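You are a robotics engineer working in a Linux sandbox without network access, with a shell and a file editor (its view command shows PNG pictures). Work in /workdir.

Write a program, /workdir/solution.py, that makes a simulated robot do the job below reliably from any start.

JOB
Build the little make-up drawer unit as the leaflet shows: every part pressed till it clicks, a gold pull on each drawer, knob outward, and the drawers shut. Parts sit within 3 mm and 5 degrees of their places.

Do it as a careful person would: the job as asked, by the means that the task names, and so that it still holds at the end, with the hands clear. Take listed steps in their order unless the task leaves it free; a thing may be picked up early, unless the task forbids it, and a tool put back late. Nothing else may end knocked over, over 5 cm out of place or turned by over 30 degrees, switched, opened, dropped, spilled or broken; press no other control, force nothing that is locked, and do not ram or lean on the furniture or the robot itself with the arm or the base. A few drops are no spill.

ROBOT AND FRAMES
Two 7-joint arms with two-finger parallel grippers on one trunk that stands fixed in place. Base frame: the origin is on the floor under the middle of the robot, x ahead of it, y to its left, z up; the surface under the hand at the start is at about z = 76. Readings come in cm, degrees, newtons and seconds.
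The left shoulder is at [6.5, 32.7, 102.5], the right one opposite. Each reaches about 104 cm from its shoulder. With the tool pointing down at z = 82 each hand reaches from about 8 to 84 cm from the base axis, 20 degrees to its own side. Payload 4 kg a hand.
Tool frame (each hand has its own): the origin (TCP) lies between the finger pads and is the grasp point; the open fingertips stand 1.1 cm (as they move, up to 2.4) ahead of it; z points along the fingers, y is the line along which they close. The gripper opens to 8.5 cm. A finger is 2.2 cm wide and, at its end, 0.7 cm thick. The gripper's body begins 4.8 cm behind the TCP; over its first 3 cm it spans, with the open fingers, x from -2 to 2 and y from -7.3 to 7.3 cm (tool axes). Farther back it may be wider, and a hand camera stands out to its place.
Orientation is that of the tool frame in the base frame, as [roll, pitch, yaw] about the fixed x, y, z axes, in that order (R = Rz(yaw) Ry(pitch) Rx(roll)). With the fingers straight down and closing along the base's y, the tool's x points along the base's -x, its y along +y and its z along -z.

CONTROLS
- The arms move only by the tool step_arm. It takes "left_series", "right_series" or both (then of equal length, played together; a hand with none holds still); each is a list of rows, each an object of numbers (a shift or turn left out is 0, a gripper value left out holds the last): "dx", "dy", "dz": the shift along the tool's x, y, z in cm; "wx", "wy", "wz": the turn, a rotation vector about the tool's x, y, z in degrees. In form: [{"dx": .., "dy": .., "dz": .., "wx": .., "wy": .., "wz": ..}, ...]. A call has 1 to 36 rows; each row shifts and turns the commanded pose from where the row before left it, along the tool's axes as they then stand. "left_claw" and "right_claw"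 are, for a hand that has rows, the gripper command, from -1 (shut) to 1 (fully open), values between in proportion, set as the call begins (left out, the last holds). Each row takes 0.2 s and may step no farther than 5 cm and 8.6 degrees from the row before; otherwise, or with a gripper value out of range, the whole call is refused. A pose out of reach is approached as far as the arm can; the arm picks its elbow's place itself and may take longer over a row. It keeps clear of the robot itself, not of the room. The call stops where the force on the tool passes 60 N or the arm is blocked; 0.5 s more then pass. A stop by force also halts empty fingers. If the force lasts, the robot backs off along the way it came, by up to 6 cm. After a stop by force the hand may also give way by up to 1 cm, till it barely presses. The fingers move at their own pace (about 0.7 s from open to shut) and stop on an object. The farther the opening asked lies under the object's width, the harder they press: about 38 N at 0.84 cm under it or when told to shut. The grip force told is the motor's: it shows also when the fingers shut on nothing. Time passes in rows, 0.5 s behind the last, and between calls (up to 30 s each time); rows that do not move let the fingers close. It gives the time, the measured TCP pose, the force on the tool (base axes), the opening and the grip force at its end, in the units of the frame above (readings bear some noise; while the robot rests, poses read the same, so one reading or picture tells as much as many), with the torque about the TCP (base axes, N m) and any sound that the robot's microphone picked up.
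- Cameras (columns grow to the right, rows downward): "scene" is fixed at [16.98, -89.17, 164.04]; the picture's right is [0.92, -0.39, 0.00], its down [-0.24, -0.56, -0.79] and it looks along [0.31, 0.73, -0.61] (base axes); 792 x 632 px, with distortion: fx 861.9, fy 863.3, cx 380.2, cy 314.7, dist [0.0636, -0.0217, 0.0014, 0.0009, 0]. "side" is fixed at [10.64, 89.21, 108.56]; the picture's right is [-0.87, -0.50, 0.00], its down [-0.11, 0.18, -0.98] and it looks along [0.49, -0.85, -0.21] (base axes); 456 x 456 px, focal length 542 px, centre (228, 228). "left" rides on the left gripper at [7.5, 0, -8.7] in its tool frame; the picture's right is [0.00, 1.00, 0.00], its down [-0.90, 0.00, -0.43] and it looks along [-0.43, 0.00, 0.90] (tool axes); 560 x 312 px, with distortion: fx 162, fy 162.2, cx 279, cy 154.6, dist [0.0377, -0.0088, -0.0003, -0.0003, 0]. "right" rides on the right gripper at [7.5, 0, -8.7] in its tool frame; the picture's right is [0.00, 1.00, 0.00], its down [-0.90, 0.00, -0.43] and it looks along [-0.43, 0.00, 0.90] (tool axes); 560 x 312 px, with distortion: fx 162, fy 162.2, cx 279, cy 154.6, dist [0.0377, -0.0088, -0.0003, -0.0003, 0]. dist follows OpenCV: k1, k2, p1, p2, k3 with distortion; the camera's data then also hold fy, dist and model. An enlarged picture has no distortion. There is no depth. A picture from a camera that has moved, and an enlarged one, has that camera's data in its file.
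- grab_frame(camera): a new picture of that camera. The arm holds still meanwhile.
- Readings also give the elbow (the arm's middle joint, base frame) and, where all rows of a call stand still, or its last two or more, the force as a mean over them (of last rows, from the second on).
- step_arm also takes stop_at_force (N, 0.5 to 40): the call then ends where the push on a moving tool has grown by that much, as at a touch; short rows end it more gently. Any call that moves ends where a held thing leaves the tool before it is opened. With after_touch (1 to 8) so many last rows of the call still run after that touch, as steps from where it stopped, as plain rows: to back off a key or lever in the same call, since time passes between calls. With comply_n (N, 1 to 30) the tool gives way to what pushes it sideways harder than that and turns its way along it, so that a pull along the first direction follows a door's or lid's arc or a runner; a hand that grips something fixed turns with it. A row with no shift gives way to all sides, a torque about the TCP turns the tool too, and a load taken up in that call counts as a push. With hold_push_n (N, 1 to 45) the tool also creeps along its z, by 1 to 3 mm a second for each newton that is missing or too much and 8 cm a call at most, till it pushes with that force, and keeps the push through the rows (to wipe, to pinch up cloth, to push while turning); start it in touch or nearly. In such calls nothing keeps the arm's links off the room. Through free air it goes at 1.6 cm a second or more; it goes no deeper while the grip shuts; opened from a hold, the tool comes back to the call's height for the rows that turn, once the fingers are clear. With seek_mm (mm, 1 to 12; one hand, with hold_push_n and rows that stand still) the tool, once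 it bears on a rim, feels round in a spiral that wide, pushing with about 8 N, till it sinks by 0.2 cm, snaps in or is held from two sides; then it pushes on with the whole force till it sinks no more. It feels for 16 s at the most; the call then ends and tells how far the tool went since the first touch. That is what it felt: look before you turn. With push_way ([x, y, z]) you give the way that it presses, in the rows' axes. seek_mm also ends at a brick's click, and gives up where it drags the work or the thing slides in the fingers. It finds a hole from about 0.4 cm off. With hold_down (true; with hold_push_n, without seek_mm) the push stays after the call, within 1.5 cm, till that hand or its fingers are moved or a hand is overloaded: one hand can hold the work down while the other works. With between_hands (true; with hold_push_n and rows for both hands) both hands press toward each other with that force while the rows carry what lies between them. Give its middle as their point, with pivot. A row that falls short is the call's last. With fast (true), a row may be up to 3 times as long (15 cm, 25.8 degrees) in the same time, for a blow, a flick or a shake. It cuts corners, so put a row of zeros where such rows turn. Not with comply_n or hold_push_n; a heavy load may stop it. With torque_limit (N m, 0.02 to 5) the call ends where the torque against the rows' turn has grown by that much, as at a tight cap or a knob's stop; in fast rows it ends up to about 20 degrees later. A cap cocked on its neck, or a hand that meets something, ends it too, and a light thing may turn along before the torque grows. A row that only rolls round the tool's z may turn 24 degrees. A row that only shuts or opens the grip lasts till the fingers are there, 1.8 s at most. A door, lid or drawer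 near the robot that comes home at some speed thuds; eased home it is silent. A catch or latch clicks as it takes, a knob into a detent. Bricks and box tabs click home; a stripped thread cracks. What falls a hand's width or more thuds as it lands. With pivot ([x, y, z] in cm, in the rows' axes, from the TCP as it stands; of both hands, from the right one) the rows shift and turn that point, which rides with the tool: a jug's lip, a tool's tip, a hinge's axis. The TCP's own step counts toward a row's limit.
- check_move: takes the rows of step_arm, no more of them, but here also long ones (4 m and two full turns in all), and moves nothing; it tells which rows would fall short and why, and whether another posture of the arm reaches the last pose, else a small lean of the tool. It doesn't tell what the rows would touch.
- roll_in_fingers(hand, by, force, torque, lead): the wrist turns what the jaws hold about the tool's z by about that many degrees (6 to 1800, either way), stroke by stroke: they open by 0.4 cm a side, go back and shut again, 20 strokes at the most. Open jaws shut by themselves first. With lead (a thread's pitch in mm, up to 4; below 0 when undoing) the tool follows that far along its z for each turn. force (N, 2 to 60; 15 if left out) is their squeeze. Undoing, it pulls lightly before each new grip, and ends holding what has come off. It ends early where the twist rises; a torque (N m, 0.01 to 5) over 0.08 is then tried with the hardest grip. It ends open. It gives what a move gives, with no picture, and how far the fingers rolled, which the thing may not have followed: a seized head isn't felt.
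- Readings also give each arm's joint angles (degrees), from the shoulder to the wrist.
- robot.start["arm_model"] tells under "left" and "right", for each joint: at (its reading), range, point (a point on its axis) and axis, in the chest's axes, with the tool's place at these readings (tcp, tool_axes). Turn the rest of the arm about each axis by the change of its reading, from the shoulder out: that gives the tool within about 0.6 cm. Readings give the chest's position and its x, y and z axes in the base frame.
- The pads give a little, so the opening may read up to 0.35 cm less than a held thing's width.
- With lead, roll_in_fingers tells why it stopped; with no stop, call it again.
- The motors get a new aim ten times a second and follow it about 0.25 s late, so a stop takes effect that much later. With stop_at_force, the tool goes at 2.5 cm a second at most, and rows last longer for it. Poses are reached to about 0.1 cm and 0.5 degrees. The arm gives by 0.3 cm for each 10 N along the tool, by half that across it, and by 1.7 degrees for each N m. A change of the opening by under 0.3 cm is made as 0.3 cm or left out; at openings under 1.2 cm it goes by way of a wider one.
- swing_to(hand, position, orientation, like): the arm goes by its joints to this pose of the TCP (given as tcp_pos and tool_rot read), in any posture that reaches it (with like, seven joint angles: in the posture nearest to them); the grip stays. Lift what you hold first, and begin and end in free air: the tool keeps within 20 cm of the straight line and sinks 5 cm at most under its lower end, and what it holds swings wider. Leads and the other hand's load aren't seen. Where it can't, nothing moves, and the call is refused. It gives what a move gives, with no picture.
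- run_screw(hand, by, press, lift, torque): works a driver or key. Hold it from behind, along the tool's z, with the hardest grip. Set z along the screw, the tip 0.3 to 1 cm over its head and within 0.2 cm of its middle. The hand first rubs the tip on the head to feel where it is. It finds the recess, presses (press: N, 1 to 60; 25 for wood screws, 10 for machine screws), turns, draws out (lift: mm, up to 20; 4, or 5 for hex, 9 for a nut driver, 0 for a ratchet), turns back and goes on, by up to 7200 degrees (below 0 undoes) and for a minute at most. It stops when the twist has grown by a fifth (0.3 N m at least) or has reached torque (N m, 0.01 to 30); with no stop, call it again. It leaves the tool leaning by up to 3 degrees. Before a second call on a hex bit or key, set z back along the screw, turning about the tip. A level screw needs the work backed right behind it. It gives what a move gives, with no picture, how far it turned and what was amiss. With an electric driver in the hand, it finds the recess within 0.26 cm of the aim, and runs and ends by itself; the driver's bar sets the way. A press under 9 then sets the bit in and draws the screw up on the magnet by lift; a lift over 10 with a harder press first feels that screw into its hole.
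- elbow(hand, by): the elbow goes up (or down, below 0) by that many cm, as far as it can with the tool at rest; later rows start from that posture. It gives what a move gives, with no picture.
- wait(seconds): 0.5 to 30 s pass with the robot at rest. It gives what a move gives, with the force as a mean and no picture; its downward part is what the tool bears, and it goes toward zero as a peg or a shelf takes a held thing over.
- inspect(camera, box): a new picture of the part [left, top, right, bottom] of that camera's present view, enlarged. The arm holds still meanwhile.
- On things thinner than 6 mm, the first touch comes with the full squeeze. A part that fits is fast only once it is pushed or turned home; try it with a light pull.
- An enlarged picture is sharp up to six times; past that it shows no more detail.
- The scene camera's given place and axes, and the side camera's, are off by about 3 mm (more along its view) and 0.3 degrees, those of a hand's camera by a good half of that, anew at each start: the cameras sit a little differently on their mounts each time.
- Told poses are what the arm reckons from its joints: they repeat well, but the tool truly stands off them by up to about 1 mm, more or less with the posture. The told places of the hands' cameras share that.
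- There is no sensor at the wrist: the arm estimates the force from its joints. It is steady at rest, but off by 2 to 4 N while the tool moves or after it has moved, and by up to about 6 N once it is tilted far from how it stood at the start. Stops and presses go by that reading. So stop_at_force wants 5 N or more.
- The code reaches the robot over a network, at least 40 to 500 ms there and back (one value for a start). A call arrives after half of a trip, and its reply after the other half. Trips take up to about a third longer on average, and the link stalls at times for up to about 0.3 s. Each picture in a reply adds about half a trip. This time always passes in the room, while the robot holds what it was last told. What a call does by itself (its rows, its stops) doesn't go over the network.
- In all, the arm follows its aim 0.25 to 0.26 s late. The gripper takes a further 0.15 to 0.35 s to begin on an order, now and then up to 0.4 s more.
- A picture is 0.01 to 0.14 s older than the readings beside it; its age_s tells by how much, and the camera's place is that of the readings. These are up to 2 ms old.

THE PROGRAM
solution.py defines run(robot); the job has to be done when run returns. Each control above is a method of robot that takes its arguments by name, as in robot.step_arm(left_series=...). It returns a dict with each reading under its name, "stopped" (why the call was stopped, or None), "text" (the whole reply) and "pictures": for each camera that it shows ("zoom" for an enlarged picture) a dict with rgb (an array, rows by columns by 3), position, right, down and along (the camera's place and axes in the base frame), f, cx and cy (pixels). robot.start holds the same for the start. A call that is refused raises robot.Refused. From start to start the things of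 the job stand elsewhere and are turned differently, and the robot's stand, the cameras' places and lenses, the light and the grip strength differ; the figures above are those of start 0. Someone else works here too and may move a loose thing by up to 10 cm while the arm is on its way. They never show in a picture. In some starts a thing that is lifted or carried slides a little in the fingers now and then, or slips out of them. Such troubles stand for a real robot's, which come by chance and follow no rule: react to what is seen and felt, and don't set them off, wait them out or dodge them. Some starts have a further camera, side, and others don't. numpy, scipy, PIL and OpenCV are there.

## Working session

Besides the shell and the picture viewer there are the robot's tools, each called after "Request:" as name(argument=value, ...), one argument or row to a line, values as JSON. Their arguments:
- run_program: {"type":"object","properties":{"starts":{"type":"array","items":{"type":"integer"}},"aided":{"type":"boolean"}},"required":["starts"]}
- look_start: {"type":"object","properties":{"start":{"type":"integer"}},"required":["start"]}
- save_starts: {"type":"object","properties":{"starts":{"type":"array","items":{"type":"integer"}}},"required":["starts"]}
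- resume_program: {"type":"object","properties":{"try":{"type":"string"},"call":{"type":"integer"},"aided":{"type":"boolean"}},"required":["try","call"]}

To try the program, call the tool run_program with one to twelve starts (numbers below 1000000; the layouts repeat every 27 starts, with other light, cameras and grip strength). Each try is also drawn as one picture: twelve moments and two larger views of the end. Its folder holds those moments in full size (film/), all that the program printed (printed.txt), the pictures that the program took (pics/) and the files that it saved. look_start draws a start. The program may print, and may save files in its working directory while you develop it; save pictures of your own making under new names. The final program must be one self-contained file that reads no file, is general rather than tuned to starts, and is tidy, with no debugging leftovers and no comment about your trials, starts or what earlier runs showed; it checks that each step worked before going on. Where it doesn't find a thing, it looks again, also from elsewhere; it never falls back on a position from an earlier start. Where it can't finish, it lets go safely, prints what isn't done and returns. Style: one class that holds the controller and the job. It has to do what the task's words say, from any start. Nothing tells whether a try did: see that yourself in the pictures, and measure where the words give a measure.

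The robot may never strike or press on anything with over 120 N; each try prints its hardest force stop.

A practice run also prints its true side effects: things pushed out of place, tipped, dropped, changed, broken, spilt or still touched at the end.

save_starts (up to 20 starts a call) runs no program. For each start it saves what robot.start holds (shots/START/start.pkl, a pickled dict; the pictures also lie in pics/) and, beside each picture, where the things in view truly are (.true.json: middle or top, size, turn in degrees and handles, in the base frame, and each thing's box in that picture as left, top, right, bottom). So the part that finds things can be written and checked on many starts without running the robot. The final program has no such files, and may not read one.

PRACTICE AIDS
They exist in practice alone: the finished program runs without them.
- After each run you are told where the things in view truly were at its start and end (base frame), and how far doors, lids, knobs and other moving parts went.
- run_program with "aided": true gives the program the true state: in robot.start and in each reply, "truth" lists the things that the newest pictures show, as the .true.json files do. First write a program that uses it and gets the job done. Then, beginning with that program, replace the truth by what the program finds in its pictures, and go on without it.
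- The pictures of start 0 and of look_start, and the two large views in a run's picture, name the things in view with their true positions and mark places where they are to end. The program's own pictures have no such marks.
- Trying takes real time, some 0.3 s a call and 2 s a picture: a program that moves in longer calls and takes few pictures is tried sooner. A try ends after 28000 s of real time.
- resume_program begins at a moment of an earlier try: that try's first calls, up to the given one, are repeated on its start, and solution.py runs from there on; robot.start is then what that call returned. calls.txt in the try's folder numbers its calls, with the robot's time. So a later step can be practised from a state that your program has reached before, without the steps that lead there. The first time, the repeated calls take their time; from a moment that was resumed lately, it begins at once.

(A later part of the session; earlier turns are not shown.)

View /workdir/view/a.png

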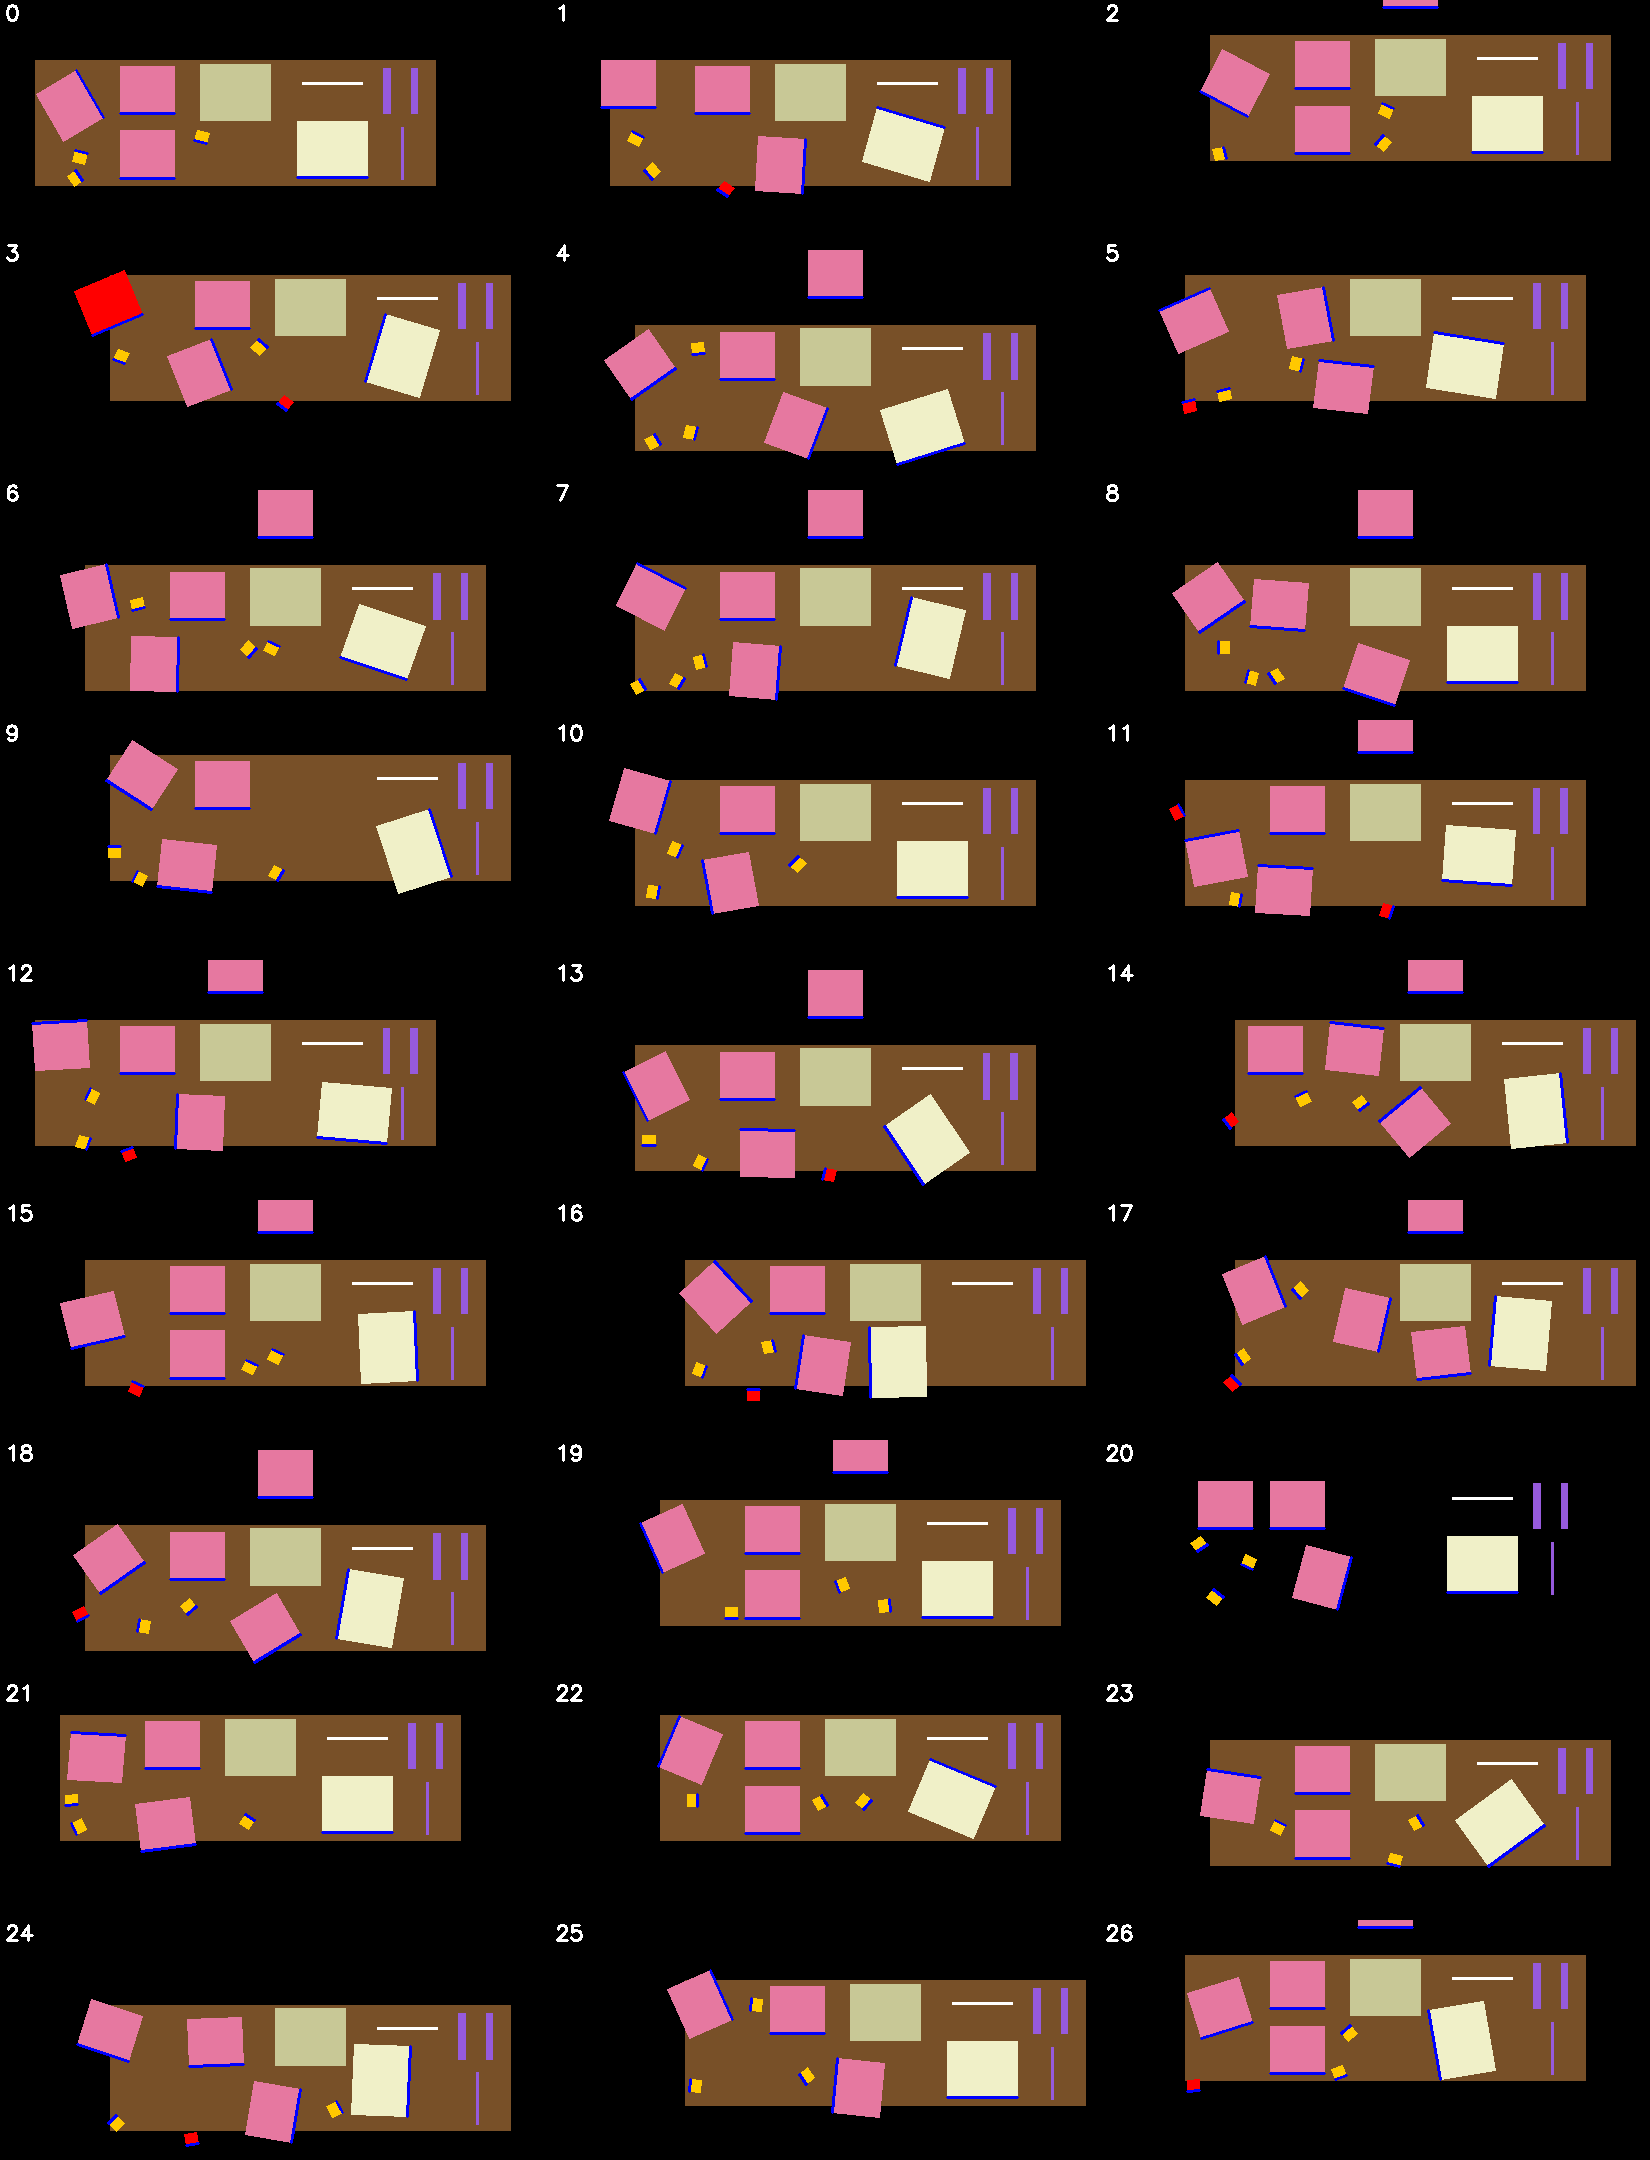

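```bash
cd /workdir && sed -n 368,381p runs/016_start7/log.txt | cut -c1-230; grep -m1 '^board' runs/016_start7/log.txt; echo; sed -n 386,397p runs/016_start21/log.txt | cut -c1-230;  grep -m1 '^board' runs/016_start21/log.txt; echo; sed -n 358,368p runs/016_start8/log.txt | cut -c1-230; grep -l 'left the tool' runs/*/log.txt
```

```text
  #256 l t=502.1 n=9 {'stop_at_force': 10} p=[45.7, -1.56, 80.32] r=[-179.7, -0.2, -90.5] F=[-0.6, -1.4, 3.6] w=0.29 q=[12, 59, -57, 87, 53, 64, 10]  
  #257 l t=504.2 n=4 {'left_claw': -0.6705882352941176} p=[45.69, -1.61, 80.24] r=[-179.7, -0.2, -90.5] F=[-0.5, -1.4, 1.4] w=1.39 q=[12, 59, -57, 87, 53, 64, 10]  
  #258 l t=506.3 n=6  p=[45.67, -1.55, 84.74] r=[-179.7, -0.2, -90.5] F=[-0.3, -2.0, -0.6] w=1.39 q=[11, 56, -60, 85, 50, 68, 12]  
PLAN pull 1 left 0.0 0.9 [  -0.     -0.      1.83 -127.28  127.28    0.  ]
  #259 l t=510.4 n=12 {'left_claw': -0.07058823529411762} p=[45.89, 29.82, 84.08] r=[-179.4, -0.9, -28.2] F=[-0.5, -2.6, 0.5] w=4.01 q=[-30, 39, -51, 112, 42, 48, -16]  
  #260 view 101 l middle drawer
measure pull 1 1 [-0.04  0.04 -0.04  0.15  0.13  0.1 ] 0.9695507
  #261 l t=514.1 n=8 {'stop_at_force': 12} p=[45.92, 29.75, 79.47] r=[-179.5, -0.8, -28.3] F=[1.4, -0.7, 2.6] w=4.01 q=[-26, 43, -45, 114, 48, 42, -21]  
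  #262 l t=516.4 n=5 {'left_claw': -1.0} p=[45.93, 29.75, 79.48] r=[-179.5, -0.9, -28.3] F=[1.2, -1.0, 2.6] w=2.16 q=[-26, 43, -45, 114, 48, 42, -21]  
  #263 l t=518.3 n=5  p=[45.93, 29.75, 82.13] r=[-179.5, -0.9, -28.3] F=[-0.1, -1.1, 0.5] w=2.16 q=[-28, 41, -50, 113, 45, 46, -19]  
  #264 l t=521.8 n=15  p=[45.09, -1.78, 85.6] r=[-179.9, 0.2, -90.1] F=[-0.2, -1.3, 0.3] w=0.0 q=[11, 54, -60, 85, 49, 69, 12] stopped in row 14 (left hand): the held thing left the tool; the commanded pose is now the measured one
SETBACK the pull slipped out of the fingers
  #265 l t=524.1 n=4 {'left_claw': -0.23529411764705888} p=[45.09, -1.77, 85.6] r=[-179.9, 0.1, -90.1] F=[-0.3, -1.3, 0.0] w=3.29 q=[11, 54, -60, 85, 49, 69, 12]  ['heard: thud, thud']
  #266 l t=526.0 n=5  p=[45.09, -1.78, 90.17] r=[-179.9, 0.1, -90.1] F=[0.2, -2.5, 0.2] w=3.29 q=[11, 51, -61, 82, 45, 74, 14]  
board [56.64 -1.86 76.81  0.   -0.    0.04] 0.71857506

  #271 l t=498.6 n=5  p=[55.45, 2.92, 84.66] r=[179.9, -0.6, -88.7] F=[-1.3, 2.5, 1.1] w=1.4 q=[6, 60, -57, 72, 49, 73, 26]  
PLAN pull 3 left 0.5 0.9 [  -0.85   -0.      1.82 -180.      0.      0.  ]
  #272 l t=502.8 n=14 {'left_claw': -0.0117647058823529} p=[56.14, 39.98, 83.78] r=[-179.7, -0.7, -66.3] F=[-1.4, 1.0, 1.4] w=4.2 q=[-40, 54, -58, 90, 49, 64, 36]  
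  #273 view 103 l middle drawer
measure pull 3 1 [-0.02 -0.02 -0.04 -0.09  0.07 -0.2 ] 0.96825397
  #274 l t=506.2 n=7 {'stop_at_force': 12} p=[56.17, 39.96, 79.21] r=[-179.7, -0.7, -66.3] F=[-3.3, 2.1, 1.0] w=4.2 q=[-38, 57, -54, 92, 52, 59, 34]  
  #275 l t=508.6 n=5 {'left_claw': -1.0} p=[56.17, 39.91, 79.32] r=[-179.9, -0.5, -66.3] F=[-2.9, -0.7, 4.2] w=2.41 q=[-38, 57, -54, 92, 52, 59, 34]  
  #276 l t=510.4 n=5  p=[56.18, 39.93, 81.81] r=[180.0, -0.5, -66.3] F=[-2.2, -0.3, 1.2] w=2.41 q=[-39, 56, -57, 91, 51, 62, 35]  
  #277 l t=514.1 n=17  p=[53.8, 2.8, 85.35] r=[179.9, -0.1, 1.4] F=[-1.5, 0.9, 0.3] w=0.0 q=[12, 51, -39, 75, 33, 65, -56] stopped in row 16 (left hand): the held thing left the tool; the commanded pose is now the measured one 
SETBACK the pull slipped out of the fingers
  #278 l t=516.2 n=4 {'left_claw': -0.17647058823529416} p=[53.81, 2.82, 85.34] r=[179.8, -0.1, 1.3] F=[-1.5, 1.1, 0.3] w=3.47 q=[12, 51, -39, 76, 33, 65, -56]  ['heard: thud']
  #279 l t=518.2 n=6  p=[53.78, 2.81, 89.88] r=[179.8, -0.2, 1.3] F=[-2.5, 2.3, -1.9] w=3.47 q=[12, 48, -40, 72, 30, 70, -54]  
board [66.59  3.03 76.72 -0.   -0.    0.04] 0.7080619

  #248 r t=411.9 n=16 {'right_claw': -1.0} p=[32.67, -39.91, 105.89] r=[-173.2, 18.8, -68.7] F=[0.7, -1.6, -1.5] w=0.0 q=[-33, 3, 0, 105, -16, 84, -33]  
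  #249 l t=418.6 n=27 {'left_claw': -0.5058823529411764} p=[56.38, 19.64, 84.86] r=[179.0, 0.2, -95.5] F=[-3.1, 1.3, -0.1] w=2.07 q=[-20, 69, -82, 84, 68, 86, 34]  
  #250 view 99 l middle drawer
measure drawer 2 1 [ 0.08  0.   -0.02 -0.1  -0.37 -0.  ] 0.91258967
  #251 l t=421.8 n=7 {'stop_at_force': 12} p=[56.36, 19.65, 80.33] r=[179.5, 0.3, -95.5] F=[-1.3, -0.1, 0.8] w=2.07 q=[-20, 73, -80, 87, 72, 82, 31]  
  #252 l t=424.1 n=5 {'left_claw': -1.0} p=[56.36, 19.65, 80.35] r=[179.6, 0.3, -95.5] F=[-2.5, 0.1, 1.1] w=0.28 q=[-20, 73, -80, 87, 72, 82, 31]  
  #253 l t=425.8 n=5  p=[56.33, 19.66, 82.93] r=[179.5, 0.3, -95.5] F=[-2.1, -0.3, -1.7] w=0.28 q=[-20, 71, -81, 86, 70, 84, 32]  
  #254 l t=428.7 n=21  p=[50.28, 7.92, 96.43] r=[179.7, 0.4, -92.2] F=[-1.0, 1.2, -0.9] w=0.0 q=[-6, 58, -86, 78, 58, 94, 20] stopped in row 11 (left hand): the held thing left the tool; the commanded pose is now the measured one 
SETBACK the drawer slipped out of the fingers
  #255 l t=430.6 n=4 {'left_claw': -0.6705882352941176} p=[50.25, 7.9, 96.44] r=[179.6, 0.4, -92.2] F=[-1.8, -0.1, -1.5] w=1.4 q=[-6, 58, -86, 78, 58, 94, 20]  
  #256 l t=432.5 n=6  p=[50.25, 7.88, 100.93] r=[179.6, 0.4, -92.2] F=[-1.3, -1.2, -4.2] w=1.4 q=[-5, 55, -87, 73, 55, 98, 23]  
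runs/013_start21/log.txt
runs/016_start2/log.txt
runs/016_start21/log.txt
runs/016_start4/log.txt
runs/016_start7/log.txt
runs/016_start8/log.txt
```

```bash
cd /workdir && python3 - <<'E'
import re,glob
for d in sorted(glob.glob('runs/016_start*')):
    out={'l':[],'r':[]}
    for l in open(d+'/log.txt'):
        m=re.match(r'\s+#(\d+) ([lr]) .*p=\[([^\]]*)\] r=\[([^\]]*)\].*q=\[([^\]]*)\]',l)
        if m:
            p=eval(m[3]); q=eval(m[5])
            if abs(p[2]-105.8)<0.5 and p[0]<44 and abs(p[1])>24 and '-1.0}' in l: out[m[2]].append(f'{q[0]},{q[1]},{q[2]}')
    print(d[-7:],'L',' '.join(out['l'][::2])); print('        R',' '.join(out['r'][::2]))
E
sed -n 452,462p runs/016_start6/log.txt | cut -c1-330
```

```text
start10 L -49,8,-29 -63,10,-46 -68,11,-52 -61,9,-44 -44,7,-23
        R -33,8,-4 -32,8,-2 -32,8,-3 -37,8,-9 -37,8,-9
start11 L -49,8,-29 -55,8,-36 -71,11,-56 -76,14,-64 -65,10,-49 -66,10,-49 -76,14,-64 -81,19,-75 -80,19,-74 -81,19,-74
        R -33,9,-4 -33,8,-4 -37,9,-8 -41,8,-14 -52,10,-27 -49,10,-24
start16 L -37,4,-31 -44,4,-39 -49,5,-44 -44,4,-39 -28,3,-22
        R -41,16,1 -40,15,2 -48,16,-8 -67,20,-36 -67,20,-36
_start2 L -40,13,-33 -46,14,-41 -60,19,-62 -60,20,-63 -66,29,-81 -66,26,-76 -65,24,-72
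        R -36,18,-6 -36,18,-5 -38,18,-8 -28,17,5 -21,18,15 -17,17,20
start21 L -50,17,-31 -55,19,-38 -60,20,-46 -54,19,-36 -56,19,-40 -58,20,-43 -58,20,-44 -60,20,-46 -61,21,-47 -64,22,-53 -66,24,-56 -66,23,-56 -67,24,-59
        R -24,12,-6 -25,12,-7 -27,12,-10 -27,12,-10 -31,12,-15 -34,12,-18 -35,12,-19 -36,13,-21 -36,13,-21 -38,13,-24 -39,13,-26 -38,13,-24
_start3 L -40,13,-33 -49,15,-46 -60,20,-62 -65,27,-78 -16,10,-4 -11,10,2
        R -36,17,-6 -34,18,-3 -36,17,-6 -37,17,-7
_start4 L -49,1,-22 -54,0,-27 -76,1,-49 -132,-6,-95
        R -35,3,-2 -24,2,10 -9,2,25 -2,2,33
_start5 L -46,15,-33 -51,16,-40 -58,18,-51 -64,21,-61 -72,39,-91
        R -31,15,-7 -31,15,-7 -33,15,-9 -46,17,-27 -46,17,-27
_start6 L -50,0,-22 -96,4,-71 -149,-2,-116 -136,-5,-99 -148,-2,-115 -148,-2,-116
        R -35,3,-1 -27,2,7 -30,2,4 -33,2,0 -36,2,-3 -36,2,-3
_start7 L -50,1,-22 -51,1,-24 -77,2,-50 -59,1,-32 -87,3,-62 -134,-8,-96 -138,-5,-103 -146,-3,-112 -147,-3,-113
        R -35,3,-2 -27,2,6 -41,3,-8 -45,3,-12 -30,2,4 -31,2,3 -31,2,3 -37,3,-3
_start8 L -52,1,-24 -101,23,-97 -98,30,-102 -78,1,-51 -34,0,-6
        R -35,3,-2 -28,3,6 -34,3,-1 -42,3,-9 -42,3,-9
_start9 L -40,12,-33 -43,13,-36 -55,16,-54 -37,12,-28 -30,11,-21
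        R -33,17,-2 -34,18,-3 -43,18,-15 -46,18,-20 -46,18,-20
MOUNTED pull 1 [ 0.05 -0.08  0.12 -0.37 -0.07  0.17]
  #314 l t=607.7 n=4 {'left_claw': -0.23529411764705888} p=[45.93, -1.97, 80.97] r=[179.8, 0.8, -92.3] F=[0.0, -0.5, -0.3] w=3.25 q=[-119, -50, -141, 85, -34, 58, 79]  
  #315 l t=609.6 n=5  p=[45.92, -2.07, 85.43] r=[179.8, 0.8, -92.2] F=[1.0, -0.3, -0.9] w=3.25 q=[-119, -46, -140, 83, -31, 63, 77]  
  #316 view 117 l middle drawer
measure drawer 3 1 [ 0.07 -0.01 -0.    0.04 -0.03  0.31] 0.7543815
PLAN drawer 3 left 1.56 0.9 [  -7.31   -0.      3.9  -171.67    0.    -54.13]
  #317 l t=615.4 n=19 {'left_claw': -0.0117647058823529} p=[41.84, -1.85, 84.57] r=[-173.4, -29.8, -15.0] F=[2.4, 0.5, -0.7] w=4.23 q=[-89, -43, -128, 113, -31, 18, -13]  ["left hand out of reach, approached as far as the arm can: row 15 (row 15: the arm would meet the robot's body; short by 0.3 cm and 6.0 degrees)"]
SETBACK the left hand was stopped on its way (out of reach)
  #318 l t=617.4 n=4 {'left_claw': -0.17647058823529416} p=[41.84, -1.8, 84.54] r=[-173.3, -29.8, -15.0] F=[2.4, 0.3, -0.7] w=3.53 q=[-89, -43, -128, 113, -31, 18, -13]  
  #319 l t=619.9 n=6  p=[39.55, -1.71, 88.45] r=[-173.3, -29.8, -15.0] F=[2.5, -0.5, -1.7] w=3.53 q=[-84, -38, -125, 114, -17, 23, -26]  
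  #320 l t=622.8 n=10  p=[47.45, 8.14, 107.71] r=[-179.9, -15.3, -0.2] F=[1.8, -0.7, -0.6] w=3.53 q=[-106, -23, -120, 84, -16, 69, -15]  
```

```bash
cd /workdir && python3 - <<'E'
import re,glob,numpy as np,collections
S=collections.defaultdict(list)
for d in sorted(glob.glob('runs/01[56]_start*')):
    for i,l in enumerate(open(d+'/log.txt')):
        m=re.match(r'measure (\w+)( \d)? (\d) \[([^\]]*)\] ([\d.]+)',l)
        if m:
            v=np.array(m[4].split(),float); s=float(m[5]); S[m[1],m[3]].append(s)
            if m[3]=='2' and (np.abs(v[:3]).max()>0.35 or np.abs(v[3:]).max()>2.5): print(d[5:],i,l.strip()[:90])
for k,v in sorted(S.items()): print(k,len(v),np.round(np.percentile(v,[0,2,10,50,90]),2))
E
```

```text
015_start0 187 measure back 2 [-0.56 -0.01  0.61  0.11  0.23 -0.06] 0.77372265
015_start0 440 measure pull 1 2 [-0.38 -0.05  0.35  0.05 -0.73  0.05] 0.42071837
015_start12 125 measure side 1 2 [-0.27 -0.02  0.4  -0.23  0.19  0.09] 0.5923399
015_start16 470 measure drawer 3 2 [-0.49 -1.23  0.02  0.01 -0.02  0.84] 0.22127697
015_start16 559 measure drawer 3 2 [-0.25 -0.98  0.01 -0.   -0.    0.3 ] 0.14586645
015_start16 651 measure pull 1 2 [ 0.52 -0.01 -0.29  0.    0.06 -0.02] 0.28191307
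016_start10 95 measure side 1 2 [-0.46 -0.02 -0.06 -0.41  0.2   0.38] 0.67541146
016_start10 298 measure pull 3 2 [ 0.1  -0.   -0.18  0.03  3.48  0.03] 0.6485785
016_start10 433 measure pull 1 2 [-0.1  -0.03 -0.12  0.07  3.24 -0.04] 0.70390934
016_start10 564 measure pull 2 2 [-0.21 -0.04 -0.04  0.14 -2.57 -0.07] 0.66687757
016_start11 910 measure divider 2 [ 0.12  0.01  1.   -0.    2.42 -0.06] 0.3364043
016_start11 930 measure divider 2 [ 0.21 -0.01  0.67  0.    0.61 -0.01] 0.33960944
016_start11 950 measure divider 2 [ 0.16 -0.01  0.71  0.01 -0.46 -0.  ] 0.31505275
016_start11 970 measure divider 2 [ 0.19  0.01  0.73  0.02  0.68 -0.01] 0.32754418
016_start11 990 measure divider 2 [ 0.24 -0.01  0.65  0.01  1.47 -0.01] 0.2784512
016_start2 140 measure side 2 2 [-0.19 -0.02  0.64  0.02  0.29  0.21] 0.69342524
016_start2 419 measure pull 1 2 [ 0.03  0.08  0.13 -0.11  2.62  0.05] 0.7475135
016_start3 764 measure drawer 2 2 [ 0.17 -0.46  0.01 -0.04 -0.08  0.33] 0.7357074
016_start3 1027 measure drawer 2 2 [ 0.33 -0.44  0.01  0.04 -0.04  0.75] 0.8413793
016_start6 353 measure plinth 2 [ 0.26 -0.56  0.04  0.11 -0.23 -0.3 ] 0.6240876
016_start6 717 measure tray 2 [ 0.04 -0.05  0.49 -0.52 -0.62 -0.05] 0.6864107
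016_start8 186 measure back 2 [-0.02  0.    0.63  0.06 -1.92 -0.54] 0.87449163
016_start8 717 measure divider 2 [ 0.11 -0.02 -0.05 -0.1  -2.53  0.04] 0.8318584
('back', '1') 15 [0.51 0.52 0.59 0.83 0.91]
('back', '2') 30 [0.69 0.73 0.77 0.86 0.91]
('divider', '1') 16 [0.7  0.71 0.75 0.92 1.  ]
('divider', '2') 25 [0.28 0.3  0.33 0.75 0.8 ]
('drawer', '1') 429 [0.48 0.57 0.67 0.78 0.9 ]
('drawer', '2') 281 [0.15 0.54 0.66 0.76 0.83]
('plinth', '1') 503 [0.52 0.55 0.62 0.7  0.81]
('plinth', '2') 283 [0.52 0.59 0.64 0.73 0.84]
('plinth', '4') 108 [0.54 0.58 0.6  0.64 0.69]
('pull', '1') 97 [0.01 0.29 0.64 0.89 0.97]
('pull', '2') 126 [0.28 0.47 0.51 0.68 0.83]
('side', '1') 35 [0.49 0.5  0.53 0.77 0.87]
('side', '2') 64 [0.55 0.55 0.59 0.68 0.73]
('tray', '1') 15 [0.61 0.62 0.66 0.72 0.75]
('tray', '2') 22 [0.54 0.56 0.6  0.64 0.7 ]
```

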